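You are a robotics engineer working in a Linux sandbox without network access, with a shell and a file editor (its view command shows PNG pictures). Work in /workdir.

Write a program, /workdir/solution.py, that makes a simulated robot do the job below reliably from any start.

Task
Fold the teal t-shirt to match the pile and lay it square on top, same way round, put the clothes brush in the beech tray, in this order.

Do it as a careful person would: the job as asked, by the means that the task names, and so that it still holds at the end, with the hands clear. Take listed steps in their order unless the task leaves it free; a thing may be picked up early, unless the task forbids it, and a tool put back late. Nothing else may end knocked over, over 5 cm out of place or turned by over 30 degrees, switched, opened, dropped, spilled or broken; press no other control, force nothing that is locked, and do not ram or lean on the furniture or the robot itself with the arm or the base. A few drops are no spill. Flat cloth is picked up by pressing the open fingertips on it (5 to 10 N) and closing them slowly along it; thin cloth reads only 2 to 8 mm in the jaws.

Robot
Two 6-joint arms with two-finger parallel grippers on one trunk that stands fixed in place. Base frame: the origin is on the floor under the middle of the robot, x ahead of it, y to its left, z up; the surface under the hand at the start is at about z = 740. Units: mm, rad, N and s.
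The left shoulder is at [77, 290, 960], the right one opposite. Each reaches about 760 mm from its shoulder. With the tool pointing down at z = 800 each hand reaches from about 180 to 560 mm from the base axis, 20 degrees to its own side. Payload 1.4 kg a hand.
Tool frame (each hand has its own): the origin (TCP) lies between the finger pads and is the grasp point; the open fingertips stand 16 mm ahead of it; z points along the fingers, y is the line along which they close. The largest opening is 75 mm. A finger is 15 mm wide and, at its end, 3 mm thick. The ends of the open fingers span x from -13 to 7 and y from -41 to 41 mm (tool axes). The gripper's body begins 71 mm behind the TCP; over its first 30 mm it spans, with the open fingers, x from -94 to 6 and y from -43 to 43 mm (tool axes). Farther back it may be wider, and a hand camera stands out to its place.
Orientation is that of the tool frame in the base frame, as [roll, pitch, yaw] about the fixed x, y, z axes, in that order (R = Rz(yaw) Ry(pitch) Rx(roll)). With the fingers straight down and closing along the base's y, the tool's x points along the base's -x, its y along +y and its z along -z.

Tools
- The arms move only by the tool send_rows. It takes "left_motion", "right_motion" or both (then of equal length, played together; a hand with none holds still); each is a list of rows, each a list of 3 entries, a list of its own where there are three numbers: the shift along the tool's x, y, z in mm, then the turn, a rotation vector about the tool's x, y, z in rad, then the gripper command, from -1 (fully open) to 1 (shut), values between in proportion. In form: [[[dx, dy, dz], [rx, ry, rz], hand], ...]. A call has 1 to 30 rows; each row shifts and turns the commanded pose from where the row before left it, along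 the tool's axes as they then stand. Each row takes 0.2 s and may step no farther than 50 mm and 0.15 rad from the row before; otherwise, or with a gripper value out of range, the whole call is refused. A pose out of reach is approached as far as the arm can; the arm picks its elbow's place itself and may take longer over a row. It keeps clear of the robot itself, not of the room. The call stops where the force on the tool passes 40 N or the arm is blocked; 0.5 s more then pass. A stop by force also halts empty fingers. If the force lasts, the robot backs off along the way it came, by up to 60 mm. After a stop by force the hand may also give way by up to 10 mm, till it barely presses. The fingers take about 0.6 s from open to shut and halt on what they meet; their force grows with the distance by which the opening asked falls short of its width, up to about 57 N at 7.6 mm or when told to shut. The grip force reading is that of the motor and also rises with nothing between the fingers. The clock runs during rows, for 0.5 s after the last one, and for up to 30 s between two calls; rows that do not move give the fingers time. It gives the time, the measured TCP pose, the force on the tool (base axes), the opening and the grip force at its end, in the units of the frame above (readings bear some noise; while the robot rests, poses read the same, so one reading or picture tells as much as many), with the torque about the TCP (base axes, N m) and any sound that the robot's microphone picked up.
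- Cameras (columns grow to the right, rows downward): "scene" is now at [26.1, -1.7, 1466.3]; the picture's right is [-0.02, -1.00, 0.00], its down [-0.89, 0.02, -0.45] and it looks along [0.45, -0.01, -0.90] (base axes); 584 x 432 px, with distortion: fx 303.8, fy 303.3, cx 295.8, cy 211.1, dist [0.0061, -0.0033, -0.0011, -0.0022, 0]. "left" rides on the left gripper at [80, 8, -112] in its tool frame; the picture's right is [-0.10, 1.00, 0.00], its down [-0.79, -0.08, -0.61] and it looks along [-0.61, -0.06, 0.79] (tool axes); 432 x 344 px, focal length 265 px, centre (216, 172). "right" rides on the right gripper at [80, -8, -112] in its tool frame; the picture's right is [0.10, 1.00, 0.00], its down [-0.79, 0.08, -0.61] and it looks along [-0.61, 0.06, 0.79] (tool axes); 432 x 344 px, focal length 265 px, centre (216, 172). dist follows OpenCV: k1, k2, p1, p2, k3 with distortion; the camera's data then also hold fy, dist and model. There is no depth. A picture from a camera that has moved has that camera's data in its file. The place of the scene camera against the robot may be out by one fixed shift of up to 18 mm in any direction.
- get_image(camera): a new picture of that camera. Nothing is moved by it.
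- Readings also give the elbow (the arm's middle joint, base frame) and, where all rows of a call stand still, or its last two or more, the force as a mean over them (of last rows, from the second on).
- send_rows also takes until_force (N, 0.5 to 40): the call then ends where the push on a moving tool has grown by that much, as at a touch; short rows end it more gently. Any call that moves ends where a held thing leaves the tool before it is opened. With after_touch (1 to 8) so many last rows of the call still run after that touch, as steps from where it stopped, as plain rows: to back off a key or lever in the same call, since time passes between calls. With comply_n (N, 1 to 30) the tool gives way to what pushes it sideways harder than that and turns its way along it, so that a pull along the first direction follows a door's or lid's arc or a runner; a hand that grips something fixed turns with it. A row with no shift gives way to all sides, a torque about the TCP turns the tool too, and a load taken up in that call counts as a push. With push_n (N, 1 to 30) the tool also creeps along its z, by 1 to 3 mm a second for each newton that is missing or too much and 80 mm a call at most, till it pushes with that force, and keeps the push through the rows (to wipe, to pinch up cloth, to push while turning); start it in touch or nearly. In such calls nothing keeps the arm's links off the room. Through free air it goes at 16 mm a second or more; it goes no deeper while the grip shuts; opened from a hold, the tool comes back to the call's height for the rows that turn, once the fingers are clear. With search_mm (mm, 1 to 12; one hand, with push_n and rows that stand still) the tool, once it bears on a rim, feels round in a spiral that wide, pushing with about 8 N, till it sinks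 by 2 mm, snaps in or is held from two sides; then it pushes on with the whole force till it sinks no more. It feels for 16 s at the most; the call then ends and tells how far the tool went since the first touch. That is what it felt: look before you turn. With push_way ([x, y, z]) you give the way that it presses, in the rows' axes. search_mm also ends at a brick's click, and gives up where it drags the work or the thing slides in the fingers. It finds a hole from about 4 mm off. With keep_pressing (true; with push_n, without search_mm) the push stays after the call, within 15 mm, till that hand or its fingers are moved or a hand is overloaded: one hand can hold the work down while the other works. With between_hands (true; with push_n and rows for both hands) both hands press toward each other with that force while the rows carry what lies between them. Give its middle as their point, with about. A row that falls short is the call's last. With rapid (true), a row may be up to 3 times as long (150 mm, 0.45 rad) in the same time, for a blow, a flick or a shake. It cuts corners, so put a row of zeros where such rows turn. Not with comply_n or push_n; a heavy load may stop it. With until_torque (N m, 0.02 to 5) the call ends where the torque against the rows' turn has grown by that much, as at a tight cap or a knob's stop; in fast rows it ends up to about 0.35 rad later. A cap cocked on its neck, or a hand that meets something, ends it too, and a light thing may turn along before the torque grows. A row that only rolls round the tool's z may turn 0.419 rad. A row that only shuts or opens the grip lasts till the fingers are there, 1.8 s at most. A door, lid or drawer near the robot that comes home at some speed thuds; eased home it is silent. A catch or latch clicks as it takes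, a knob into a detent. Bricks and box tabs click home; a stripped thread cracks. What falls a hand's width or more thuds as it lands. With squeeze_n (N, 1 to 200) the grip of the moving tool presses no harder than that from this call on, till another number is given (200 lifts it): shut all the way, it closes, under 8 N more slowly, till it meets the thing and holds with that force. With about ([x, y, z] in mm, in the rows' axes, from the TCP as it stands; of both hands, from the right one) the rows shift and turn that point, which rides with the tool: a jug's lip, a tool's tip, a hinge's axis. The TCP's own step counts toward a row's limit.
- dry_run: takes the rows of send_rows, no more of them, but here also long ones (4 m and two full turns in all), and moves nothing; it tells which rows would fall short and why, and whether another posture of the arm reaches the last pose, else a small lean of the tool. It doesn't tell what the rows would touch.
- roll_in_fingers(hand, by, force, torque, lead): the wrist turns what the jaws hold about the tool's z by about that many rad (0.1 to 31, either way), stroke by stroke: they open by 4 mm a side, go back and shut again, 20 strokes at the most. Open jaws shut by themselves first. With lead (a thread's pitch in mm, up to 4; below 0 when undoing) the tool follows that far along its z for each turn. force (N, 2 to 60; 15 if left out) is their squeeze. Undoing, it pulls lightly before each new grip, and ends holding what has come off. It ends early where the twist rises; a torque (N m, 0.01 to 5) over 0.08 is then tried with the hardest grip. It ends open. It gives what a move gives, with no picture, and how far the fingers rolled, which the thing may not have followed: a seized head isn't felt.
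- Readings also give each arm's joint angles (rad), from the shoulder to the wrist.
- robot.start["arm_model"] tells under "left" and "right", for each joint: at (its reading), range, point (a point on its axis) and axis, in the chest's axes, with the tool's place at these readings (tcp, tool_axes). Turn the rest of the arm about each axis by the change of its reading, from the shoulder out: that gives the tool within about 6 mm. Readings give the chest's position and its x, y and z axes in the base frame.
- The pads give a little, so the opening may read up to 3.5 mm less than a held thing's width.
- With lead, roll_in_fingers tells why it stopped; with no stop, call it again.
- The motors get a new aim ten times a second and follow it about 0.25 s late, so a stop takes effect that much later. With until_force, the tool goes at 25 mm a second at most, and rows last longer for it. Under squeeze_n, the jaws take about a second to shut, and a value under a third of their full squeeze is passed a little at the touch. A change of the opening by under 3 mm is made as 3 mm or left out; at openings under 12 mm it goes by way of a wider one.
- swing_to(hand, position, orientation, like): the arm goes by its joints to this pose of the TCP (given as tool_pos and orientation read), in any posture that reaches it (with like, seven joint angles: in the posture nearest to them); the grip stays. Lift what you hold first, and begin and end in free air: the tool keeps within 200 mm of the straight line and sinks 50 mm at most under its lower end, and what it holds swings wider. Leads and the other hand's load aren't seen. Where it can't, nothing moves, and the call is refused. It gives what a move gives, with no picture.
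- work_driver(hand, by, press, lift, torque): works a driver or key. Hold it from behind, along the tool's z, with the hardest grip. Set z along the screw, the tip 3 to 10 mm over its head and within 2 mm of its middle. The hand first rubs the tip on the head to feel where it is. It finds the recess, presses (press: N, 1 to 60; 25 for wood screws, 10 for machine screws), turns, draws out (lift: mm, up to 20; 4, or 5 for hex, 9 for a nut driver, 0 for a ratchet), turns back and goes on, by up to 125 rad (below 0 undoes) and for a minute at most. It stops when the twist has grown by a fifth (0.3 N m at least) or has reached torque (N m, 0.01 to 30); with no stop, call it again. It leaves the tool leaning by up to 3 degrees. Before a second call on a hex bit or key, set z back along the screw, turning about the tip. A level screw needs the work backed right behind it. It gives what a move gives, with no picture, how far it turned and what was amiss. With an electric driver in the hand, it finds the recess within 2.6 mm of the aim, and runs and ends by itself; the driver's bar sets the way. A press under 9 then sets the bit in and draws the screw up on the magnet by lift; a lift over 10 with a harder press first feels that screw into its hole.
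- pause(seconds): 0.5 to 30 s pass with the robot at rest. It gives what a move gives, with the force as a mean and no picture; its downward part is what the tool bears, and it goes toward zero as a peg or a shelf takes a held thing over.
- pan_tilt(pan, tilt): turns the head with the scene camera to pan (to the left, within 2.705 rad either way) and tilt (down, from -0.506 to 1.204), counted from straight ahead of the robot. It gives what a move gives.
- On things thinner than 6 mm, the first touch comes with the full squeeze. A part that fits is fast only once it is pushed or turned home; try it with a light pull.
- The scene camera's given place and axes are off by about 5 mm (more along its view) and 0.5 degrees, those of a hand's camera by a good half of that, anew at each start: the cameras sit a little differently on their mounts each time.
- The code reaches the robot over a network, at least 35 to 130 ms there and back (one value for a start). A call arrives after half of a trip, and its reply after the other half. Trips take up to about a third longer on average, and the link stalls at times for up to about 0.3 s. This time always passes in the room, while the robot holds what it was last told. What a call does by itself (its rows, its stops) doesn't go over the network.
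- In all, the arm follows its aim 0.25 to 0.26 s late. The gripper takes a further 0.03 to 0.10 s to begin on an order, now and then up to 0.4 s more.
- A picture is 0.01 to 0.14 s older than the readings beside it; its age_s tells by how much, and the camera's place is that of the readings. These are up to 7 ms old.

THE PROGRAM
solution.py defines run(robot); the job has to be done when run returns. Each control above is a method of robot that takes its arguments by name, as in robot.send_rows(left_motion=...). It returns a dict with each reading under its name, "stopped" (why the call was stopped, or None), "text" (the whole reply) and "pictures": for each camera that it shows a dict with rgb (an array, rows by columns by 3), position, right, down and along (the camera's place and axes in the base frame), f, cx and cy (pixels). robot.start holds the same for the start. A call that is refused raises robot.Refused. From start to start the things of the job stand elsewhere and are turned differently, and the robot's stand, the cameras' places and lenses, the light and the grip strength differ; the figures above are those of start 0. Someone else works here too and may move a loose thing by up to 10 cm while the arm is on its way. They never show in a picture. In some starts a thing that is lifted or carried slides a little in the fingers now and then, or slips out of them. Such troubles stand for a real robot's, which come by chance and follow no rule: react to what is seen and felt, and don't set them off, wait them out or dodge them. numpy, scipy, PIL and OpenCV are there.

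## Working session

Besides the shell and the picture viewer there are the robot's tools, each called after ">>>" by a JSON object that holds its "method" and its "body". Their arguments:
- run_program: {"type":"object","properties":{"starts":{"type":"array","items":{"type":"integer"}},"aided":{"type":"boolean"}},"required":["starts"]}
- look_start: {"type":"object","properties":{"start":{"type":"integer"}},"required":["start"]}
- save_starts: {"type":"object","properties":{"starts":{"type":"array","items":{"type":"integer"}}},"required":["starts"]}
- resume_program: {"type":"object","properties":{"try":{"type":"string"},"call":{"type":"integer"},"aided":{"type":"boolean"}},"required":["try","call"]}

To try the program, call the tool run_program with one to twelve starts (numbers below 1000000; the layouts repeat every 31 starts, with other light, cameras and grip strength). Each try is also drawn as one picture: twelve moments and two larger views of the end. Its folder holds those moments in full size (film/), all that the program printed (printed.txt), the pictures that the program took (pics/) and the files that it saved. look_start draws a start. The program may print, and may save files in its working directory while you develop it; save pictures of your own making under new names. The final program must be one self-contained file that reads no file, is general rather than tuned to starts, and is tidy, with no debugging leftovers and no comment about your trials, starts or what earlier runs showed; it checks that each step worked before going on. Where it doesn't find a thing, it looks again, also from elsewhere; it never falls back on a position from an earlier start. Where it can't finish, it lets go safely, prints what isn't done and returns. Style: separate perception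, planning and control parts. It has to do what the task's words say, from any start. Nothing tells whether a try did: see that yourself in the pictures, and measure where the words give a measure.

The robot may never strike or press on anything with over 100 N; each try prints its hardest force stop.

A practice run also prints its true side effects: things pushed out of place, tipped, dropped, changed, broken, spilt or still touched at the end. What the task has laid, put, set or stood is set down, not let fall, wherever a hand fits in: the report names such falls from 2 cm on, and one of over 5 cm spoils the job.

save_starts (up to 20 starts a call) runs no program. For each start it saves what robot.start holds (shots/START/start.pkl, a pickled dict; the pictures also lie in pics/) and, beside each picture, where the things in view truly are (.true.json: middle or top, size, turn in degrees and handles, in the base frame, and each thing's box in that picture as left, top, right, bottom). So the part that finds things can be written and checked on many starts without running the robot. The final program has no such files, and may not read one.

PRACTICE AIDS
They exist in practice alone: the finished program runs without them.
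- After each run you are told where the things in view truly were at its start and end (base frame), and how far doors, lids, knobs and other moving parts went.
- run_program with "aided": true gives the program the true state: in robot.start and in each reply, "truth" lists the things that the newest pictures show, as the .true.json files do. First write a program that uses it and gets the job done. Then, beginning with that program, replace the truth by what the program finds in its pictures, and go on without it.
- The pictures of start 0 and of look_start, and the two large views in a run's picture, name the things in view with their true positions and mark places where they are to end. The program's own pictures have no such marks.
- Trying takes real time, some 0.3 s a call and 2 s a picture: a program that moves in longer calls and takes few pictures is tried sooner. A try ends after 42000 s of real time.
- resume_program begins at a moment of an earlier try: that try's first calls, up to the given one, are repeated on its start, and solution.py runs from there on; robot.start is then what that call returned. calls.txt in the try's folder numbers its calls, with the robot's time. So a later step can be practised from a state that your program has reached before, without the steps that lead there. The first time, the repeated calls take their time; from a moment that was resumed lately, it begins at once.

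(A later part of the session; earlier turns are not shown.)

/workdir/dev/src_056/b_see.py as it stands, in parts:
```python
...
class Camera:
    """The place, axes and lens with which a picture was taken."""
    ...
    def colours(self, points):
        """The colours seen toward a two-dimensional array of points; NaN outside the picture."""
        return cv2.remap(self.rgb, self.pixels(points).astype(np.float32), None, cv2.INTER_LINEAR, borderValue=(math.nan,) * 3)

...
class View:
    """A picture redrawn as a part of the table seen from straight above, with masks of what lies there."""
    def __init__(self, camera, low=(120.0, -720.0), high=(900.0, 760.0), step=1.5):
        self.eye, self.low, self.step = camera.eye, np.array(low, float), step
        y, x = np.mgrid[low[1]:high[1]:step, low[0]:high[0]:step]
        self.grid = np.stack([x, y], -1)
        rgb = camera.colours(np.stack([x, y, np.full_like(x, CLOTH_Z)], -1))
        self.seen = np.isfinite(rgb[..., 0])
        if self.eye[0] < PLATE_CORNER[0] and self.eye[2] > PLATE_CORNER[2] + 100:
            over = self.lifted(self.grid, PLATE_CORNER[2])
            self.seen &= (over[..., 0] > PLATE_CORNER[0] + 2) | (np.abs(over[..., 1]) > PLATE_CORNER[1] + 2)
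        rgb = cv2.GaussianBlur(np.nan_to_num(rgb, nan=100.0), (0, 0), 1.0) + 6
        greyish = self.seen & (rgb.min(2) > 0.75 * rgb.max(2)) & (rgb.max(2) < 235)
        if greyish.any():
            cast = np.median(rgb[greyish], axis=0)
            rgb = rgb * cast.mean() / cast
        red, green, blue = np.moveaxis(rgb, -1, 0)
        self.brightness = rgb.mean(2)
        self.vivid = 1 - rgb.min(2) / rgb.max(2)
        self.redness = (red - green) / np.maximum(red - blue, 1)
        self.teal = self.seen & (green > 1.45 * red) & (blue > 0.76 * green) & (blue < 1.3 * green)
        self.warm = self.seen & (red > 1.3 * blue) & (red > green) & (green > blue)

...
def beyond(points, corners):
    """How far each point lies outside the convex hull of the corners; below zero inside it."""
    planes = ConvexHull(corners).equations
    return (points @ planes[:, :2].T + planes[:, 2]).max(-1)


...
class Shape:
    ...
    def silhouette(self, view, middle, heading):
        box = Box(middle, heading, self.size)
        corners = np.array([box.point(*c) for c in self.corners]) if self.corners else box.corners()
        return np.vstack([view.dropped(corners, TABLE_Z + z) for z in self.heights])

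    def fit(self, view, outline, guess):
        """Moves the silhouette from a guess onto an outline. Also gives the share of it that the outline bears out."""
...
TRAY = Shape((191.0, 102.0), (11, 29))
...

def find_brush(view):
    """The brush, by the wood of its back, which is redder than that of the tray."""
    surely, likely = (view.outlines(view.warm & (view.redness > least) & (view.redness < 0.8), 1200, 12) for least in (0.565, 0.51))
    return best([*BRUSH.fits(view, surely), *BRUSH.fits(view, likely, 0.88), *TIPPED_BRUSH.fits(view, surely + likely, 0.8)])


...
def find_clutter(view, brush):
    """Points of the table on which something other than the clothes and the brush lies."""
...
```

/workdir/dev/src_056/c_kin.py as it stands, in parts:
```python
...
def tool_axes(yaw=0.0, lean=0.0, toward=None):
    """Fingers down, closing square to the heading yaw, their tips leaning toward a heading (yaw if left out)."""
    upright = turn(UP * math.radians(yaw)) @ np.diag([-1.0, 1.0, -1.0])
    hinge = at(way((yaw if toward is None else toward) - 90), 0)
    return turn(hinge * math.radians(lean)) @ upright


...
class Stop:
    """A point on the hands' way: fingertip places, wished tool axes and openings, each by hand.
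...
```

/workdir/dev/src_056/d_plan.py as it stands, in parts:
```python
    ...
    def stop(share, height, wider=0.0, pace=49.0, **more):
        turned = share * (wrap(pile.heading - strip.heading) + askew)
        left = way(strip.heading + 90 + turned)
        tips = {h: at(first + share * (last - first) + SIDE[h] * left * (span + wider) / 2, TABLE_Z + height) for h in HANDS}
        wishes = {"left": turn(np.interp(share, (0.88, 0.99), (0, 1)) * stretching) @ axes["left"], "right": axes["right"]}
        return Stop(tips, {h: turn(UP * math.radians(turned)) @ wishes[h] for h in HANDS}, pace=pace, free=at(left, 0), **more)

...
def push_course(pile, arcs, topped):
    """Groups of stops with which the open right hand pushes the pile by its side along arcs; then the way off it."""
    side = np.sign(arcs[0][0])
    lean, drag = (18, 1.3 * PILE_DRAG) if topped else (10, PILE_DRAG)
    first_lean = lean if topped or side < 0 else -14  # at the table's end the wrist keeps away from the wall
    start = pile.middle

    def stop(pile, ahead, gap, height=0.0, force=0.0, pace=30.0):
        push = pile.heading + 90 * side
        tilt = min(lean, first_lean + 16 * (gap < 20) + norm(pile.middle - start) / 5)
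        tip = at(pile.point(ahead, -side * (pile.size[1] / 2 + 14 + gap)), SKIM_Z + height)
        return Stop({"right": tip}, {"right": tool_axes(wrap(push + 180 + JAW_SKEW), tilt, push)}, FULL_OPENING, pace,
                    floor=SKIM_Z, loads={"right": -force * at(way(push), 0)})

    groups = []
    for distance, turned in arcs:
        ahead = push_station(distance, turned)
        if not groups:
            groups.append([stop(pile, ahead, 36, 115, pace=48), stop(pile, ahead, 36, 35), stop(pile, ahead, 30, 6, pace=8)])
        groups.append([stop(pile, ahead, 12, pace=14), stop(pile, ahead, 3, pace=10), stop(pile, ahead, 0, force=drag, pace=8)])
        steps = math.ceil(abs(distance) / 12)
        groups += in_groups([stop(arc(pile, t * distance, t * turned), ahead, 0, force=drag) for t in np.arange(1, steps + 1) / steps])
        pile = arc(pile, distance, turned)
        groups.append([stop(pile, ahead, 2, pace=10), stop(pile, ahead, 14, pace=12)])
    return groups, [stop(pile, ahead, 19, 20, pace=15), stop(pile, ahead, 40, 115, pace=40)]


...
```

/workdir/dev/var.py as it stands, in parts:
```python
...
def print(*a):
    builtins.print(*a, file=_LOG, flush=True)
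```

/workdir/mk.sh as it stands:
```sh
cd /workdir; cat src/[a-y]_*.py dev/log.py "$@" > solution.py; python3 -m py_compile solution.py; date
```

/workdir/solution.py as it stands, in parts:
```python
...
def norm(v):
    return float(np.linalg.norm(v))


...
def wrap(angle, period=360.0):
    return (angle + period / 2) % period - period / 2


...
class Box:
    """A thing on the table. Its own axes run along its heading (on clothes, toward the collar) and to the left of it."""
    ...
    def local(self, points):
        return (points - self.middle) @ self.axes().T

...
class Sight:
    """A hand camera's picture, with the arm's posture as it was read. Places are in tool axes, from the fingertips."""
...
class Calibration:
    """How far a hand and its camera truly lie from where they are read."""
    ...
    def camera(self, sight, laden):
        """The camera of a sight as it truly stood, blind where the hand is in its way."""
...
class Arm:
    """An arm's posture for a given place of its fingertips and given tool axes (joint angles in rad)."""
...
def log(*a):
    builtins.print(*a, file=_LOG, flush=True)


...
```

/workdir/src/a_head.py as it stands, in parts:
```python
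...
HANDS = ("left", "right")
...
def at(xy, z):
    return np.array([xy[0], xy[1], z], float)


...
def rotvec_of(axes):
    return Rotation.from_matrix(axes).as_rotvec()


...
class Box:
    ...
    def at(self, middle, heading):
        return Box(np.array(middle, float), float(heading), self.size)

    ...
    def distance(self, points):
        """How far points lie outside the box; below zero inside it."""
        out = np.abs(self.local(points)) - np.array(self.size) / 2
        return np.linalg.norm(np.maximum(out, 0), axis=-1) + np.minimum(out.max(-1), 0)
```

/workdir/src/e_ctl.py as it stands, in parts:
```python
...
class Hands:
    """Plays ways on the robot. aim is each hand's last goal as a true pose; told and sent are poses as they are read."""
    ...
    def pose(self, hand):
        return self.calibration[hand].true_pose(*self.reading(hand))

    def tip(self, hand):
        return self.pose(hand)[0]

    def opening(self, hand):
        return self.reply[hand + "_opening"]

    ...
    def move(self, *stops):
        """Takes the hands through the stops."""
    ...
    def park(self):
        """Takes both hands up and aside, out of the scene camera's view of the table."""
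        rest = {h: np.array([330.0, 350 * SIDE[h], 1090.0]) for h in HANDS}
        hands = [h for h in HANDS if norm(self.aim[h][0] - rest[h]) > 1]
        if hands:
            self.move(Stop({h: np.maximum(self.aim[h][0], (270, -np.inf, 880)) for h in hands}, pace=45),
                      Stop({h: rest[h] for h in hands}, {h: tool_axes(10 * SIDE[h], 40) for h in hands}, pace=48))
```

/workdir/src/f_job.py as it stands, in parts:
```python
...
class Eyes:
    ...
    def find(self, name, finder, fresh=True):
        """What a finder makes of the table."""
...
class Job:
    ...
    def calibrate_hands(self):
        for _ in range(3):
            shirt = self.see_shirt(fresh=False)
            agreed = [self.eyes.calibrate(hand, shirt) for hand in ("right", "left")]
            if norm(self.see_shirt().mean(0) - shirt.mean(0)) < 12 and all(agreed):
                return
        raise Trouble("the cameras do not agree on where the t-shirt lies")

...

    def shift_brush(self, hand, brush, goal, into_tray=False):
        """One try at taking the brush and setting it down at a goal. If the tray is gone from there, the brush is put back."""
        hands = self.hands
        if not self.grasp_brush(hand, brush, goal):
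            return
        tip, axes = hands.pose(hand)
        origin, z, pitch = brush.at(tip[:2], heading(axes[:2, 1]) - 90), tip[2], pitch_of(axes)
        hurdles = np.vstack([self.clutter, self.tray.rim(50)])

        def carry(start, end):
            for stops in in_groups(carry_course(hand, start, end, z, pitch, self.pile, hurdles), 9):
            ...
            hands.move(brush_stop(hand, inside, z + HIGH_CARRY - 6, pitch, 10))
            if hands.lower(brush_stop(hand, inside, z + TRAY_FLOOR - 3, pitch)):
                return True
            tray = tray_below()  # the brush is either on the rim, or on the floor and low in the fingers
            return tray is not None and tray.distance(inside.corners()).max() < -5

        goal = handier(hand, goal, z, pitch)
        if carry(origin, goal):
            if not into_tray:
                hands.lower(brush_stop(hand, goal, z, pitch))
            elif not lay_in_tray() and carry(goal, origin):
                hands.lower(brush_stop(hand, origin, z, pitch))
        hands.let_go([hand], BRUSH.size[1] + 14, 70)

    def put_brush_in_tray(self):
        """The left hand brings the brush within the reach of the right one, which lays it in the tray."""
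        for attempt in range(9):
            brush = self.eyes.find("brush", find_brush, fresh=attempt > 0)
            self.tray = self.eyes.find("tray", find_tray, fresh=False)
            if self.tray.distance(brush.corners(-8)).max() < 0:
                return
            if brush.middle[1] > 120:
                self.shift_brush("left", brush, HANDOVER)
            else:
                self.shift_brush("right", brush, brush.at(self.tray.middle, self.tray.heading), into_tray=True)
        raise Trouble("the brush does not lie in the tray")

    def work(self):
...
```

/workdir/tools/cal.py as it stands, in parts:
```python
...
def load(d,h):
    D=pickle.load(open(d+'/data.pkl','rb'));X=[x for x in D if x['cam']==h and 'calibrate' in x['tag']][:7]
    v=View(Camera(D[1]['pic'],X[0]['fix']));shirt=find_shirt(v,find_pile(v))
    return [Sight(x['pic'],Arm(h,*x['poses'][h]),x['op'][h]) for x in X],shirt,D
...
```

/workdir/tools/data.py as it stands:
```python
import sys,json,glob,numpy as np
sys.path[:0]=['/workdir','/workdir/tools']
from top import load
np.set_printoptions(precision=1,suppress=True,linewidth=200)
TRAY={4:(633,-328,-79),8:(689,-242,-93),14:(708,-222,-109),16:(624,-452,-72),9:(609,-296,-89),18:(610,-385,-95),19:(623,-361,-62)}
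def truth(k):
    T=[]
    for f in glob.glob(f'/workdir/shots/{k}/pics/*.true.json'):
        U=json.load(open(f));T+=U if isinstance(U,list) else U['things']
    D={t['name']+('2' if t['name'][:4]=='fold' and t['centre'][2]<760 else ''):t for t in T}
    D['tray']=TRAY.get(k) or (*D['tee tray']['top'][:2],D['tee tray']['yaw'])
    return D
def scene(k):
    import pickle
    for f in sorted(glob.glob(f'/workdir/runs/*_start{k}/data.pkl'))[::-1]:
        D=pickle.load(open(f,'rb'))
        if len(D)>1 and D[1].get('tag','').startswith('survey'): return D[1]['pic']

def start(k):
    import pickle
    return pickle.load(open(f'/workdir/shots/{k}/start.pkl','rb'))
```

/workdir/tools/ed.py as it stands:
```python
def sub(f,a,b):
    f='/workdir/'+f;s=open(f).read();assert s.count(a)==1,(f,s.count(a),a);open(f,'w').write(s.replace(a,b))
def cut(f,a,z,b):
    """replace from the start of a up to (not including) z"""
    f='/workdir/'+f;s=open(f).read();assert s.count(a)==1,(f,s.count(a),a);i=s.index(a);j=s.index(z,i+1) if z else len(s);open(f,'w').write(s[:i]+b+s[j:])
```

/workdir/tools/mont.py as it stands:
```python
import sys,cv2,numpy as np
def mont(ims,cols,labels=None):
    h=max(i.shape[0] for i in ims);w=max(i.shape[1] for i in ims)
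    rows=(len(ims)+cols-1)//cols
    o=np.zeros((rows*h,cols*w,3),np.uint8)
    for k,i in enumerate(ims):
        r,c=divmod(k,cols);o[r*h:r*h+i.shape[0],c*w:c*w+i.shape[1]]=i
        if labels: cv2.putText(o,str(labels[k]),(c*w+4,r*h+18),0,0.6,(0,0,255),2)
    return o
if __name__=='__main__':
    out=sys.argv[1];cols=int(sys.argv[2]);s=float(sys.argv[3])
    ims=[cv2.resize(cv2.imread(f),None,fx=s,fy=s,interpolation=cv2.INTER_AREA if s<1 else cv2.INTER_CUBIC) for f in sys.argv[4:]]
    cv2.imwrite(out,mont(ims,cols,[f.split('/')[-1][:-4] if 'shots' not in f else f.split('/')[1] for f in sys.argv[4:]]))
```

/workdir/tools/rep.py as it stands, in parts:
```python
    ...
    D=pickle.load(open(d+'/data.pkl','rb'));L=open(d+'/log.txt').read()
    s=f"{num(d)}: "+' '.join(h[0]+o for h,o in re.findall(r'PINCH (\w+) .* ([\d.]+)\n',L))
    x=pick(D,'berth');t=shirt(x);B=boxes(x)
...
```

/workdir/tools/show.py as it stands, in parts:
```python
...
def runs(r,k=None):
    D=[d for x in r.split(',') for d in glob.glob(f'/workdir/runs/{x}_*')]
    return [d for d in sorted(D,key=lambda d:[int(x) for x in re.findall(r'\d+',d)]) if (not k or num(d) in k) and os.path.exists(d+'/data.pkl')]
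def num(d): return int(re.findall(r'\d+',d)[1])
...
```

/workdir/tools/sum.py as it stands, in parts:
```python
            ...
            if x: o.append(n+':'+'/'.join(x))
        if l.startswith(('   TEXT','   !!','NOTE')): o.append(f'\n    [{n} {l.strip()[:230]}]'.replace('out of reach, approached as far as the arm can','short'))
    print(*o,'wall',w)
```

View /workdir/v/a.png

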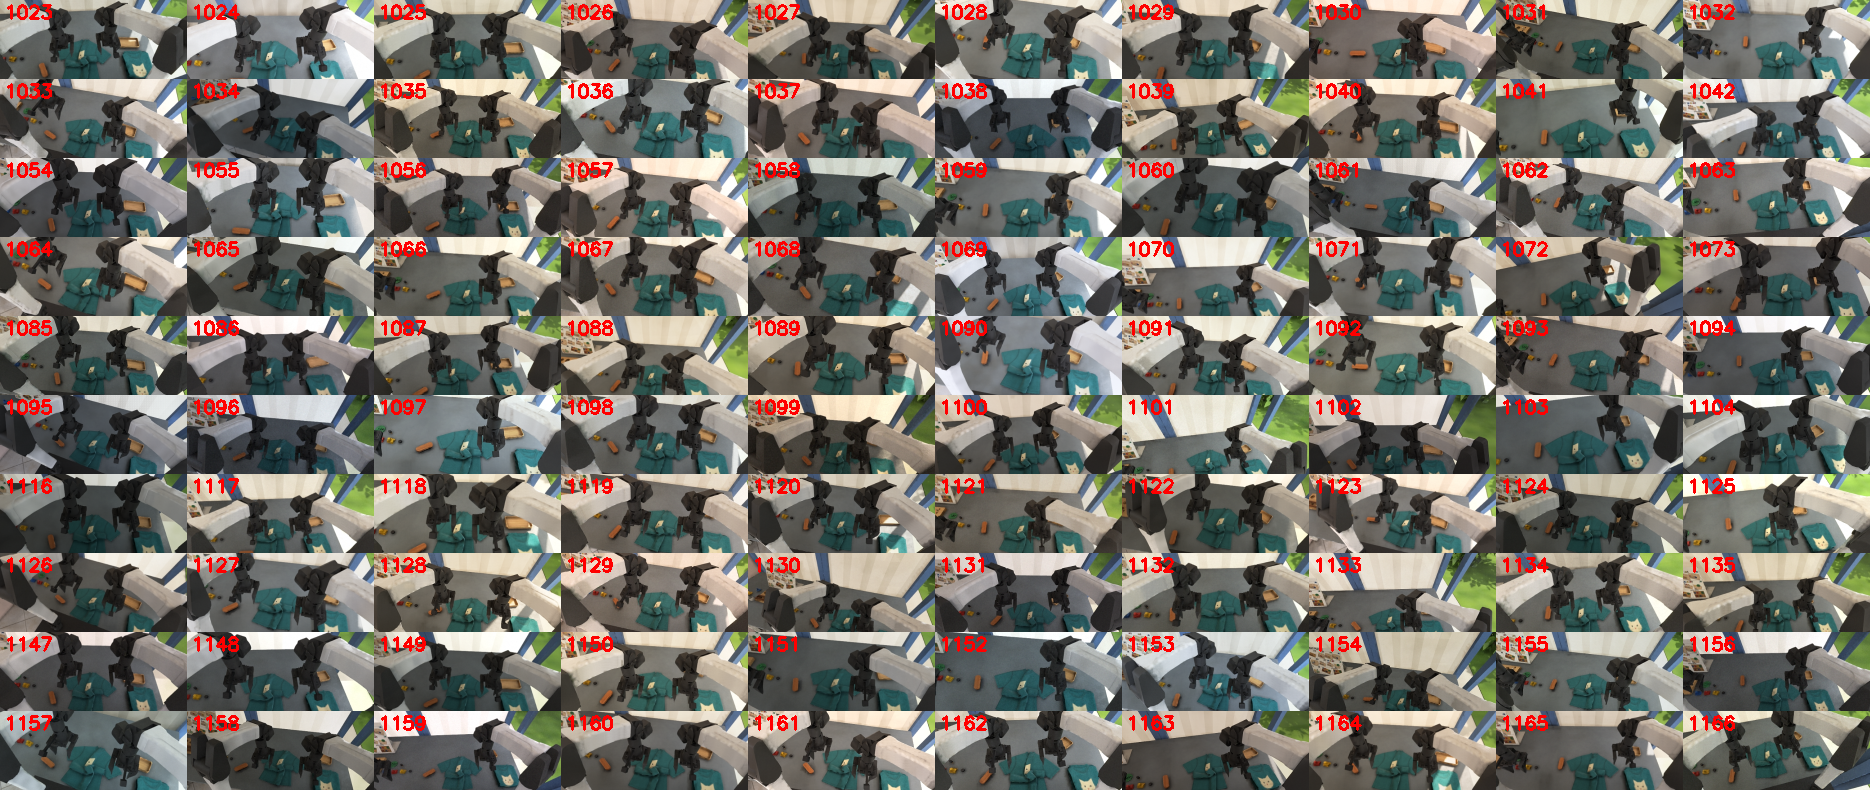

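```bash
cd /workdir; cat > tools/sun.py <<'E'
import sys;sys.path.insert(0,'/workdir/tools')
from show import *
ims=[];K=sys.argv[1:]
for k in K:
    p=start(int(k))['pictures']['scene'];c=Camera(p);v=View(c,(170,-560),(800,-130),2.5)
    im=np.nan_to_num(c.colours(np.dstack([v.grid,np.full(v.seen.shape,743.)])))[:,:,::-1].astype('u1')
    m=im//3;m[v.teal]=(255,200,0);m[v.warm]=(0,140,255)
    ims.append(np.hstack([x.transpose(1,0,2)[::-1,::-1] for x in (im,m)]).copy())
cv2.imwrite('/workdir/v/a.png',mont(ims,4,K))
E
python3 tools/sun.py 1029 1068 1072 1089 1118 1120 1128 1164 1069 1062 1057 1087
```

```text
(no output)
```

View /workdir/v/a.png

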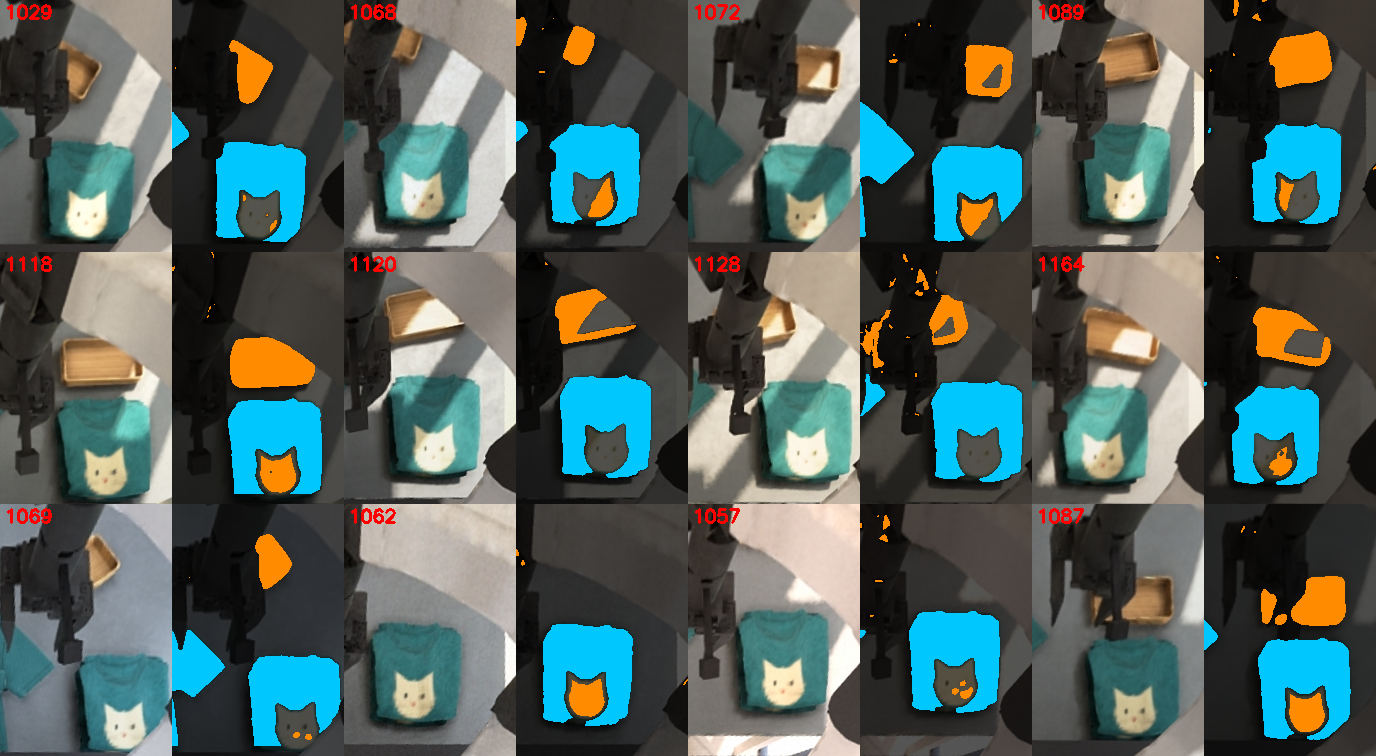

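```bash
cd /workdir && cat > dev/e36.py <<'E'

_old_follow = follow_tray
def follow_tray(view, guess):
    return _old_follow(view, guess) or guess
def run(robot):
    job = Job(robot)
    try:
        job.home = job.pile = job.eyes.find("pile", find_pile)
        job.tray = job.eyes.find("tray", find_tray, fresh=False)
        brush = job.eyes.find("brush", find_brush, fresh=False)
        clutter = find_clutter(job.eyes.view, brush)
        job.clutter = clutter[job.tray.distance(clutter) > 60]
        job.calibrate_hands()
        job.put_brush_in_tray()
    except Trouble as t:
        print(t)
E
sh mk.sh dev/e36.py
```

```text
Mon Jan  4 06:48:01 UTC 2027
```

>>> {"method": "run_program", "body": {"starts": [1072,1118,1120,1128,1164,297], "aided": true}}

```text
start 1072: the program ran to its end; ended at 90 s after 58 calls; force stops 0; side effects: none; picture: runs/065_start1072/film.png
truly, at the start (base frame, mm): teal t-shirt middle [384.0, -13.0, 747.0], its own corners (two of the hem, then the upper outer ends) [[220.0, 148.0, 742.0], [202.0, -136.0, 742.0], [418.0, -252.0, 743.0], [496.0, 212.0, 743.0]], the middle of its top edge [573.0, -41.0, 746.0], 67% lying open; clothes brush middle [454.0, 258.0, 756.0], turned 87.0 degrees; wheel knob middle [420.0, 480.0, 749.0], turned -90.0 degrees; yellow slider middle [422.0, 552.0, 757.0], turned -102.0 degrees; folded teal t-shirt middle [305.0, -397.0, 771.0], turned -89.0 degrees; folded teal t-shirt middle [302.0, -393.0, 750.0], turned -92.0 degrees; red slider middle [422.0, 635.0, 757.0], turned -82.0 degrees; stop peg middle [495.0, 580.0, 755.0], turned -90.0 degrees; blue slider middle [422.0, 718.0, 757.0], turned -85.0 degrees; beech tray middle [610.0, -385.0, 752.0], turned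 -95.0 degrees; treat wheel middle [520.0, 680.0, 749.0], turned -90.0 degrees
truly, at the end (base frame, mm): teal t-shirt middle [501.0, -261.0, 754.0], its own corners (two of the hem, then the upper outer ends) [[566.0, -107.0, 746.0], [252.0, -231.0, 742.0], [475.0, -362.0, 741.0], [592.0, -326.0, 755.0]], the middle of its top edge [641.0, -198.0, 753.0], 40% lying open; clothes brush middle [598.0, -371.0, 768.0], turned 170.0 degrees; tee tray top [607.0, -385.0, 745.0], turned -95.0 degrees; folded teal t-shirt middle [305.0, -397.0, 771.0], turned -89.0 degrees; folded teal t-shirt middle [302.0, -393.0, 750.0], turned -92.0 degrees; wheel knob middle [420.0, 480.0, 749.0], turned -90.0 degrees; yellow slider middle [422.0, 552.0, 757.0], turned -102.0 degrees; stop peg middle [495.0, 580.0, 755.0], turned -90.0 degrees

start 1118: the program ran to its end; ended at 92 s after 58 calls; force stops 0; side effects: none; picture: runs/065_start1118/film.png
truly, at the start (base frame, mm): teal t-shirt middle [422.0, 66.0, 747.0], its own corners (two of the hem, then the upper outer ends) [[260.0, 229.0, 742.0], [238.0, -55.0, 742.0], [453.0, -174.0, 742.0], [537.0, 290.0, 742.0]], the middle of its top edge [611.0, 35.0, 746.0], 67% lying open; clothes brush middle [289.0, 319.0, 756.0], turned -147.0 degrees; tee tray top [524.0, -376.0, 745.0], turned -88.0 degrees; folded teal t-shirt middle [313.0, -376.0, 771.0], turned -87.0 degrees; folded teal t-shirt middle [311.0, -371.0, 750.0], turned -90.0 degrees
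truly, at the end (base frame, mm): teal t-shirt middle [493.0, -60.0, 748.0], its own corners (two of the hem, then the upper outer ends) [[361.0, 89.0, 742.0], [301.0, -161.0, 742.0], [578.0, -278.0, 745.0], [459.0, 168.0, 741.0]], the middle of its top edge [681.0, -10.0, 742.0], 62% lying open; clothes brush middle [520.0, -377.0, 761.0], turned -180.0 degrees; tee tray top [524.0, -376.0, 745.0], turned -88.0 degrees; folded teal t-shirt middle [313.0, -376.0, 771.0], turned -87.0 degrees; folded teal t-shirt middle [311.0, -371.0, 750.0], turned -90.0 degrees; beech tray middle [524.0, -376.0, 752.0], turned -88.0 degrees; wheel knob middle [420.0, 530.0, 749.0], turned -90.0 degrees; yellow slider middle [422.0, 602.0, 757.0], turned -102.0 degrees

start 1120: the program ran to its end; ended at 93 s after 59 calls; force stops 0; side effects: none; picture: runs/065_start1120/film.png
truly, at the start (base frame, mm): teal t-shirt middle [450.0, 96.0, 747.0], its own corners (two of the hem, then the upper outer ends) [[286.0, 257.0, 742.0], [268.0, -27.0, 742.0], [484.0, -143.0, 742.0], [562.0, 321.0, 742.0]], the middle of its top edge [639.0, 68.0, 746.0], 67% lying open; clothes brush middle [423.0, 406.0, 756.0], turned -74.0 degrees; tee tray top [633.0, -328.0, 745.0], turned -79.0 degrees; folded teal t-shirt middle [359.0, -341.0, 771.0], turned -90.0 degrees; folded teal t-shirt middle [356.0, -338.0, 750.0], turned -92.0 degrees
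truly, at the end (base frame, mm): teal t-shirt middle [597.0, -210.0, 758.0], its own corners (two of the hem, then the upper outer ends) [[475.0, -130.0, 742.0], [450.0, -236.0, 742.0], [602.0, -241.0, 744.0], [515.0, -67.0, 744.0]], the middle of its top edge [777.0, -143.0, 742.0], 33% lying open; clothes brush middle [624.0, -322.0, 768.0], turned 0.0 degrees; tee tray top [634.0, -332.0, 745.0], turned -79.0 degrees; folded teal t-shirt middle [359.0, -341.0, 771.0], turned -90.0 degrees; folded teal t-shirt middle [356.0, -338.0, 750.0], turned -92.0 degrees; wheel knob middle [470.0, 580.0, 749.0], turned -90.0 degrees

start 1128: the program ran to its end; ended at 91 s after 59 calls; force stops 0; side effects: none; picture: runs/065_start1128/film.png
truly, at the start (base frame, mm): teal t-shirt middle [434.0, 37.0, 747.0], its own corners (two of the hem, then the upper outer ends) [[270.0, 198.0, 742.0], [252.0, -86.0, 742.0], [468.0, -202.0, 743.0], [546.0, 262.0, 743.0]], the middle of its top edge [623.0, 9.0, 746.0], 67% lying open; clothes brush middle [429.0, 329.0, 756.0], turned 33.0 degrees; folded teal t-shirt middle [361.0, -416.0, 771.0], turned -89.0 degrees; folded teal t-shirt middle [358.0, -412.0, 750.0], turned -91.0 degrees; beech tray middle [625.0, -296.0, 752.0], turned -76.0 degrees; wheel knob middle [470.0, 530.0, 749.0], turned -90.0 degrees
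truly, at the end (base frame, mm): teal t-shirt middle [559.0, -225.0, 759.0], its own corners (two of the hem, then the upper outer ends) [[423.0, -181.0, 742.0], [439.0, -307.0, 741.0], [575.0, -293.0, 741.0], [426.0, -123.0, 742.0]], the middle of its top edge [689.0, -82.0, 747.0], 33% lying open; clothes brush middle [633.0, -291.0, 776.0], turned -168.0 degrees; tee tray top [645.0, -323.0, 745.0], turned -76.0 degrees; folded teal t-shirt middle [361.0, -416.0, 771.0], turned -89.0 degrees; folded teal t-shirt middle [358.0, -412.0, 750.0], turned -91.0 degrees; wheel knob middle [470.0, 530.0, 749.0], turned -90.0 degrees

start 1164: the program ran to its end; ended at 101 s after 72 calls; force stops 0; side effects: none; picture: runs/065_start1164/film.png
truly, at the start (base frame, mm): teal t-shirt middle [468.0, 86.0, 747.0], its own corners (two of the hem, then the upper outer ends) [[298.0, 240.0, 742.0], [291.0, -44.0, 742.0], [511.0, -152.0, 742.0], [571.0, 315.0, 742.0]], the middle of its top edge [659.0, 65.0, 746.0], 67% lying open; clothes brush middle [445.0, 414.0, 756.0], turned 134.0 degrees; tee tray top [601.0, -346.0, 745.0], turned -100.0 degrees; folded teal t-shirt middle [356.0, -302.0, 771.0], turned -88.0 degrees; folded teal t-shirt middle [353.0, -298.0, 750.0], turned -91.0 degrees; beech tray middle [601.0, -346.0, 752.0], turned -100.0 degrees
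truly, at the end (base frame, mm): teal t-shirt middle [578.0, -250.0, 761.0], its own corners (two of the hem, then the upper outer ends) [[523.0, -99.0, 742.0], [449.0, -159.0, 741.0], [625.0, -253.0, 753.0], [612.0, -99.0, 745.0]], the middle of its top edge [700.0, -257.0, 742.0], 31% lying open; clothes brush middle [604.0, -348.0, 768.0], turned -6.0 degrees; tee tray top [601.0, -346.0, 745.0], turned -100.0 degrees; folded teal t-shirt middle [356.0, -302.0, 771.0], turned -88.0 degrees; folded teal t-shirt middle [353.0, -298.0, 750.0], turned -91.0 degrees
the tray is not to be seen

start 297: the program ran to its end; ended at 91 s after 58 calls; force stops 0; side effects: none; picture: runs/065_start297/film.png
truly, at the start (base frame, mm): teal t-shirt middle [384.0, -13.0, 747.0], its own corners (two of the hem, then the upper outer ends) [[220.0, 148.0, 742.0], [202.0, -136.0, 742.0], [418.0, -252.0, 743.0], [496.0, 212.0, 743.0]], the middle of its top edge [573.0, -41.0, 746.0], 67% lying open; clothes brush middle [454.0, 258.0, 756.0], turned 87.0 degrees; folded teal t-shirt middle [305.0, -397.0, 771.0], turned -89.0 degrees; folded teal t-shirt middle [302.0, -393.0, 750.0], turned -92.0 degrees
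truly, at the end (base frame, mm): teal t-shirt middle [442.0, -141.0, 749.0], its own corners (two of the hem, then the upper outer ends) [[304.0, 15.0, 742.0], [242.0, -219.0, 742.0], [498.0, -365.0, 741.0], [448.0, 86.0, 741.0]], the middle of its top edge [643.0, -119.0, 752.0], 62% lying open; clothes brush middle [611.0, -378.0, 761.0], turned 176.0 degrees; tee tray top [610.0, -385.0, 745.0], turned -95.0 degrees; folded teal t-shirt middle [305.0, -397.0, 771.0], turned -89.0 degrees; folded teal t-shirt middle [302.0, -393.0, 750.0], turned -92.0 degrees; wheel knob middle [420.0, 480.0, 749.0], turned -90.0 degrees; yellow slider middle [422.0, 552.0, 757.0], turned -102.0 degrees; stop peg middle [495.0, 580.0, 755.0], turned -90.0 degrees
```

```bash
cd /workdir && sh mk.sh && cat > tools/sun2.py <<'E'
import sys;sys.path.insert(0,'/workdir/tools')
from show import *
import solution
solution.log=lambda *a:None
def close(x,place,laden=True):
    h=x['cam'];c=Calibration(h);c.mount,c.sizes=x['cal'][h]
    cam=c.camera(Sight(x['pic'],Arm(h,*x['poses'][h]),x['op'][h]),laden);return cam,View(cam,place-190,place+190)
def pair(c,v,mid):
    im=np.nan_to_num(c.colours(np.dstack([v.grid,np.full(v.seen.shape,743.)])))[:,:,::-1].astype('u1')
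    m=im//3;m[v.teal]=(255,200,0);m[v.warm]=(0,140,255);m[v.warm&(v.redness>.51)]=(0,0,255)
    j,i=np.round((mid-v.low)/v.step).astype(int)
    return np.hstack([x[i-100:i+100,j-70:j+70].transpose(1,0,2)[::-1,::-1] for x in (im,m)]).copy()
if __name__=='__main__':
  ims=[];K=[]
  for d in runs(sys.argv[1]):
    D=pickle.load(open(d+'/data.pkl','rb'));L=open(d+'/log.txt').read();t=eval(re.findall(r'SEEN tray (Box.*)',L)[0])
    S=[x for x in D if x['cam']=='scene'];H=[x for x in D if x['cam']=='right' and x['tag'].endswith('shift_brush')]
    for x in (S[1],next(s for s in S if s['n']>H[0]['n'])):
        c=Camera(x['pic'],S[2]['fix']);ims.append(pair(c,View(c),t.middle));K.append(num(d))
    ims.append(pair(*close(H[0],t.middle),t.middle));K.append('')
  cv2.imwrite('/workdir/v/a.png',mont(ims,3,K))
E
python3 tools/sun2.py 065
```

```text
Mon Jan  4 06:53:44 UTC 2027
```

View /workdir/v/a.png

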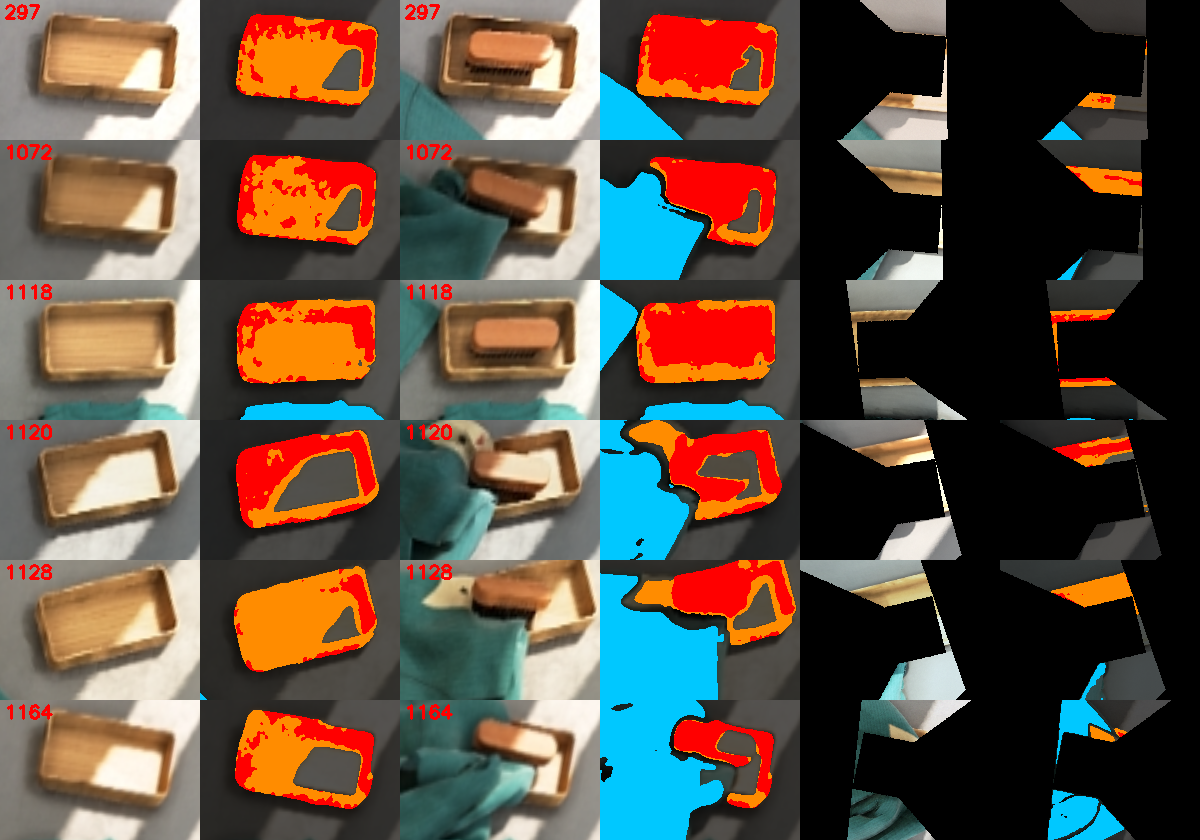

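```bash
cd /workdir && python3 - <<'E'
import sys;sys.path.insert(0,'tools')
from ed import *
sub('src/b_see.py','''        greyish = self.seen & (rgb.min(2) > 0.75 * rgb.max(2)) & (rgb.max(2) < 235)
''','''        self.glare = rgb.max(2) > 235
        greyish = self.seen & ~self.glare & (rgb.min(2) > 0.75 * rgb.max(2))
''')
cut('src/b_see.py','def follow_tray','def find_brush','''def follow_tray(view, guess):
    """The tray near a guess, of which the view may show only parts; None if the view speaks against it."""
    view.seen &= view.warm | ~view.glare  # sunlight bleaches the wood
    outlines = view.outlines(view.warm & (guess.distance(view.grid) < 60), 150)
    tray = TRAY.fit(view, np.vstack(outlines), guess)[0] if outlines else guess
    gaps = beyond(view.grid, TRAY.silhouette(view, tray.middle, tray.heading))
    agreeing = (view.warm & (gaps < 6)).sum()
    disagreeing = (view.seen & ~view.warm & (gaps < -8)).sum() + (view.warm & (gaps > 6) & (gaps < 60)).sum()
    return tray if agreeing + 100 > 4 * disagreeing and norm(tray.middle - guess.middle) < 35 else None


''')
E
sh mk.sh; cat > tools/ftray.py <<'E'
"""follow_tray on logged close views: error against the scene's place, and verdicts when the guess is wrong"""
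import sys;sys.path.insert(0,'/workdir/tools')
from sun2 import *
import solution as S
out=[];wrong=[]
for d in runs(sys.argv[1]):
    D=pickle.load(open(d+'/data.pkl','rb'));L=open(d+'/log.txt').read()
    H=[x for x in D if x['cam']=='right' and x['tag'].endswith('shift_brush')]
    if not H: continue
    x=H[0];t=eval(re.findall(r'SEEN tray (Box.*)',L[:L.index(f"#{x['n']} pic")])[-1])
    v=close(x,t.middle)[1];r=S.follow_tray(v,t)
    q=r or t;g=beyond(v.grid,TRAY.silhouette(v,q.middle,q.heading));a=(v.warm&(g<6)).sum();b=(v.seen&~v.warm&(g<-8)).sum()+(v.warm&(g>6)&(g<60)).sum()
    out.append(f"{num(d)}:"+('None' if r is None else '%.0f,%.0f,%.0f'%(*t.local(r.middle),wrap(r.heading-t.heading)))+f"({a}/{b})")
print(' '.join(out))
E
OMP_NUM_THREADS=1 python3 tools/ftray.py 036,049,053,056,057,065
```

```text
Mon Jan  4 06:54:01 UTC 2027
4:None(1252/3195) 11:0,-1,0(900/1) 65:0,-2,-0(1798/1) 73:0,-3,0(886/0) 78:0,3,0(1258/2) 81:-0,3,3(1540/2) 96:-0,1,-0(2081/1) 97:0,6,-1(1324/3) 103:-0,1,2(1176/1) 104:0,-2,1(1258/1) 135:0,-2,0(1048/2) 166:0,-1,1(936/1) 186:-0,0,3(1289/1) 218:-0,-6,-0(1492/3) 220:-0,4,0(2210/0) 221:0,6,-0(1392/0) 223:0,-0,1(1407/3) 225:0,-2,0(1083/0) 227:0,-0,1(1388/3) 228:-0,1,1(1149/0) 229:0,-2,1(973/47) 231:0,-1,-0(2012/1) 233:-0,-5,-0(1500/54) 234:0,-0,1(1453/0) 236:-0,2,2(1382/3) 233:-0,-4,-0(1631/6) 249:-0,-4,-0(1508/2) 250:-0,3,5(1216/0) 252:0,3,-0(1159/2) 254:-0,0,2(1673/0) 256:0,-1,1(1116/0) 258:-0,1,2(1221/8) 260:0,-1,1(1155/1) 264:-0,-1,-0(1425/4) 267:-0,1,3(1345/2) 218:-0,-5,0(1574/3) 280:-0,-4,1(1462/2) 284:0,-3,1(1400/7) 288:0,-4,2(1493/1) 291:-0,0,1(1172/3) 292:0,-1,2(1274/3) 297:0,1,-2(720/135) 297:0,-1,1(483/128) 1072:-0,2,0(1499/74) 1118:0,-1,0(1206/3) 1120:0,10,2(1353/116) 1128:1,10,0(1593/117) 1164:None(287/649)
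```

```bash
cd /workdir && python3 - <<'E'
import sys;sys.path.insert(0,'tools')
from ed import *
sub('src/b_see.py','''        self.glare = rgb.max(2) > 235
        greyish = self.seen & ~self.glare & (rgb.min(2) > 0.75 * rgb.max(2))
''','''        self.glare = rgb.max(2) > 220
        greyish = self.seen & (rgb.min(2) > 0.75 * rgb.max(2)) & (rgb.max(2) < 235)
''')
sub('src/f_job.py','''    def shift_brush(self, hand, brush, goal, into_tray=False):
        """One try at taking the brush and setting it down at a goal. If the tray is gone from there, the brush is put back."""
''','''    def shift_brush(self, hand, brush, goal, needs_tray=False):
        """One try at taking the brush and setting it down at a goal. With needs_tray, it is put back unless the hand sees the tray there."""
''')
sub('src/f_job.py','if not into_tray:','if not needs_tray:')
sub('src/f_job.py','''            else:
                self.shift_brush("right", brush, brush.at(self.tray.middle, self.tray.heading), into_tray=True)
''','''            else:  # if the two cameras keep disagreeing about the tray, the scene camera has the last word
                self.shift_brush("right", brush, brush.at(self.tray.middle, self.tray.heading), needs_tray=attempt < 4)
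''')
sub('src/d_plan.py','''    groups = []
    for distance, turned in arcs:''','''    groups, backing_off = [], []
    for distance, turned in arcs:''')
sub('src/d_plan.py','''        groups.append([stop(pile, ahead, 12, pace=14), stop''','''        groups.append(backing_off + [stop(pile, ahead, 12, pace=14), stop''')
sub('src/d_plan.py','''        groups.append([stop(pile, ahead, 2, pace=10), stop(pile, ahead, 14, pace=12)])
    return groups, [stop''','''        backing_off = [stop(pile, ahead, 2, pace=10), stop(pile, ahead, 14, pace=12)]
    return groups + [backing_off], [stop''')
E
sh mk.sh; OMP_NUM_THREADS=1 python3 tools/ftray.py 036,053,057,065; OMP_NUM_THREADS=1 python3 tools/fake.py 0 | grep -E "Error|File|Stopped|== end|!!"; python3 tools/skim.py 056,057 | sed -e 's/^\([0-9]*\).*|/\1/'
```

```text
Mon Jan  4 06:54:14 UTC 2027
4:None(1252/3195) 218:-0,-6,-0(1492/3) 220:-0,4,0(2210/0) 221:0,6,-0(1392/0) 223:0,-0,1(1407/3) 225:0,-2,0(1083/0) 227:0,-0,1(1388/3) 228:-0,1,1(1149/0) 229:0,-2,1(973/33) 231:0,-1,-0(2012/1) 233:-0,-5,-0(1500/54) 234:0,-0,1(1453/0) 236:-0,2,2(1382/3) 218:-0,-5,0(1574/3) 280:-0,-4,1(1462/2) 284:0,-3,1(1400/7) 288:0,-4,2(1493/1) 291:-0,0,1(1172/3) 292:0,-1,2(1274/3) 297:0,1,-2(720/114) 297:0,-1,1(483/115) 1072:-0,2,0(1499/71) 1118:0,-1,0(1206/3) 1120:0,10,2(1353/97) 1128:1,10,0(1593/65) 1164:None(287/649)
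== end 0 247.6 cpu 5
233 r:[4] 5 5 5 4 5 5 4 5 5 5 => 15 6 2
249 r:[1] 3 5 3 10 5 3 5* => 8 4 0
250 r:[5] 7 6 6 14 5 4 5 8 => 16 1 3
252 r:[3] 5 5 5 5 9 => 9 3 0
254 r:[2] 3 3 3 9 4 3 2 3 => 4 0 0
256 r:[3] 4 4 4 9 => 5 5 3
258 r:[2] 3 3 12 3 2 2 => 10 6 3
260 r:[2] 4 3 3 8 3 4 4 6 => 19 2 0
264 r:[4] 5 5 5 5 10 5 4 4 5 6 => 9 5 -1
267 r:[3] 5 4 5 5 6 5 8 => 7 3 0
218 r:[3] 4 4 6 10 5 4 4 4* 3 => 4 5 2
280 r:[4] 5 6 6 13 5 4 3 7 => 9 9 3
283 
284 r:[2] 4 3 3 8 => 16 8 5
288 r:[4] 5 4 4 12 3 3 5 8 => 20 6 2
291 r:[1] 2 3 2 2 1 4 => 8 7 3
292 r:[2] 4 4 4 10 3 3 2 5 => 10 6 1
297 r:[4] 5 4 5 10 5 4 5 6 => 4 3 0
```

```bash
cd /workdir && cat > tools/endp.py <<'E'
import sys;sys.path.insert(0,'/workdir/tools')
from show import *
R=[]
for d in runs(sys.argv[1]):
    D=pickle.load(open(d+'/data.pkl','rb'));L=open(d+'/log.txt').read()
    if 'put_brush' not in L: continue
    f=lambda x:{t['centre'][2]>760:np.array([*t['centre'][:2],t['yaw']]) for t in x['truth'] if t['name'][:4]=='fold'}
    a=f(D[1]);b={}
    for x in D:
        if 'put_brush' in x['tag']: b.update(f(x))
    P=[eval(p) for p in re.findall(r'SEEN pile (Box.*)',L)]
    R.append([num(d),a[True][0],*(b[True]-a[True] if True in b else [np.nan]*3),*(b[False]-a[False] if False in b else [np.nan]*3),*(P[-1].middle-P[0].middle)])
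R=np.array(R)
for name,m in (('near',R[:,1]<335),('far',R[:,1]>=335)):
    print(name,m.sum(),'mean',np.nanmean(R[m,2:],0),'sd',np.nanstd(R[m,2:],0))
    print('  top',np.sort(np.hypot(R[m,2],R[m,3])).round().tolist());print('  bottom',np.sort(np.hypot(R[m,5],R[m,6])).round().tolist())
E
OMP_NUM_THREADS=1 python3 tools/endp.py 048,049,053,056,057
```

```text
near 19 mean [13.5  3.5 -2.2 26.4  3.   2.2  8.8  1.5] sd [8.  6.5 1.9 6.  5.  1.6 6.3 6. ]
  top [2.0, 3.0, 6.0, 7.0, 11.0, 11.0, 12.0, 13.0, 13.0, 14.0, 15.0, 16.0, 17.0, 20.0, 23.0, 25.0, 28.0, 35.0, nan]
  bottom [13.0, 14.0, 22.0, 22.0, 24.0, 25.0, 25.0, 26.0, 26.0, 27.0, 28.0, 28.0, 28.0, 30.0, 31.0, 32.0, 33.0, 37.0, 40.0]
far 34 mean [ 3.9 -0.2  1.6 16.8  1.1  4.3  0.4 -5.6] sd [7.  2.6 1.8 8.7 2.4 1.  6.4 3.8]
  top [1.0, 2.0, 2.0, 3.0, 3.0, 3.0, 3.0, 4.0, 5.0, 5.0, 5.0, 5.0, 6.0, 6.0, 6.0, 6.0, 7.0, 7.0, 7.0, 8.0, 8.0, 8.0, 9.0, 10.0, 10.0, 12.0, 12.0, 13.0, 14.0, 14.0, 20.0, nan, nan, nan]
  bottom [3.0, 4.0, 5.0, 6.0, 6.0, 7.0, 8.0, 10.0, 11.0, 11.0, 12.0, 13.0, 14.0, 15.0, 15.0, 15.0, 15.0, 16.0, 16.0, 19.0, 20.0, 21.0, 22.0, 22.0, 22.0, 24.0, 24.0, 24.0, 25.0, 27.0, 28.0, 30.0, 32.0, 37.0]
```

```bash
cd /workdir; cat > dev/e37.py <<'E'

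def run(robot):
    hands = Hands(robot); hands.park()
    A = {h: tool_axes() for h in HANDS}
    def tell(tag): print(tag, {h: (np.round(hands.tip(h) - hands.aim[h][0]).tolist(), round(math.degrees(norm(rotvec_of(hands.pose(h)[1].T @ hands.aim[h][1])))), hands.opening(h)) for h in HANDS}, hands.reply["time_s"])
    home = Stop({"left": np.array([380., 150, 880]), "right": np.array([380., -150, 880])}, A, 60)
    hands.move(home); tell("home")
    for name, stops in (("meet", [Stop({"left": np.array([380., 15, 880]), "right": np.array([380., 5, 860])}, A, 0, pace=20), home]),
                        ("far", [Stop({"right": np.array([700., -300, 900])}), Stop({"right": np.array([885., -300, 900])}, pace=25), Stop({"right": np.array([700., -300, 900])}), home]),
                        ("body", [Stop({"left": np.array([175., 100, 850])}, A, 10, pace=15), home])):
        try:
            hands.move(*stops)
        except Trouble as t:
            print(name, t); hands.move(home)
        tell(name)
E
sh mk.sh dev/e37.py
```

```text
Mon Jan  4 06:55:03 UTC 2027
```

>>> {"method": "run_program", "body": {"starts": [0], "aided": true}}

```text
start 0: the program ran to its end; ended at 28 s after 8 calls; force stops 0; side effects: none; picture: runs/066_start0/film.png
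truly, at the start (base frame, mm): teal t-shirt middle [384.0, 37.0, 747.0], its own corners (two of the hem, then the upper outer ends) [[220.0, 198.0, 742.0], [202.0, -86.0, 742.0], [418.0, -202.0, 743.0], [496.0, 262.0, 743.0]], the middle of its top edge [573.0, 9.0, 746.0], 67% lying open; clothes brush middle [303.0, 333.0, 756.0], turned 114.0 degrees; tee tray top [519.0, -367.0, 745.0], turned -95.0 degrees; folded teal t-shirt middle [306.0, -395.0, 771.0], turned -91.0 degrees; folded teal t-shirt middle [303.0, -392.0, 750.0], turned -93.0 degrees
truly, at the end (base frame, mm): teal t-shirt middle [384.0, 37.0, 747.0], its own corners (two of the hem, then the upper outer ends) [[220.0, 198.0, 742.0], [202.0, -86.0, 742.0], [418.0, -202.0, 743.0], [496.0, 262.0, 743.0]], the middle of its top edge [573.0, 9.0, 746.0], 67% lying open; clothes brush middle [303.0, 333.0, 756.0], turned 114.0 degrees; tee tray top [519.0, -367.0, 745.0], turned -95.0 degrees; folded teal t-shirt middle [306.0, -395.0, 771.0], turned -91.0 degrees; folded teal t-shirt middle [303.0, -392.0, 750.0], turned -93.0 degrees; beech tray middle [519.0, -367.0, 752.0], turned -95.0 degrees
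home {'left': ([-1.0, 1.0, 0.0], 0, 60.9), 'right': ([1.0, -1.0, -1.0], 0, 59.5)} 5.7
meet {'left': ([-1.0, 2.0, -0.0], 0, 59.8), 'right': ([-0.0, 1.0, -0.0], 0, 59.8)} 11.5
far {'left': ([-1.0, 1.0, -1.0], 0, 59.8), 'right': ([-2.0, -4.0, -8.0], 1, 59.8)} 23.0
body {'left': ([-4.0, 1.0, -4.0], 1, 59.8), 'right': ([-2.0, -4.0, -8.0], 1, 59.8)} 28.3
```

```bash
cd /workdir && grep TEXT $(ls -d runs/0[6-9]*_start0 | tail -1)/log.txt | sed -e 's/out of reach, approached as far as the arm can//g' | cut -c1-230
```

```text
   TEXT ['right hand : row 23 (row 23: the arm is stretched; short by 11.0 mm and 0.07 rad)']
   TEXT ['right hand : row 1 (row 1: the arm is stretched; short by 31.0 mm and 0.07 rad)']
   TEXT ['right hand : row 1 (row 1: the arm is stretched; short by 5.0 mm and 0.035 rad)']
```

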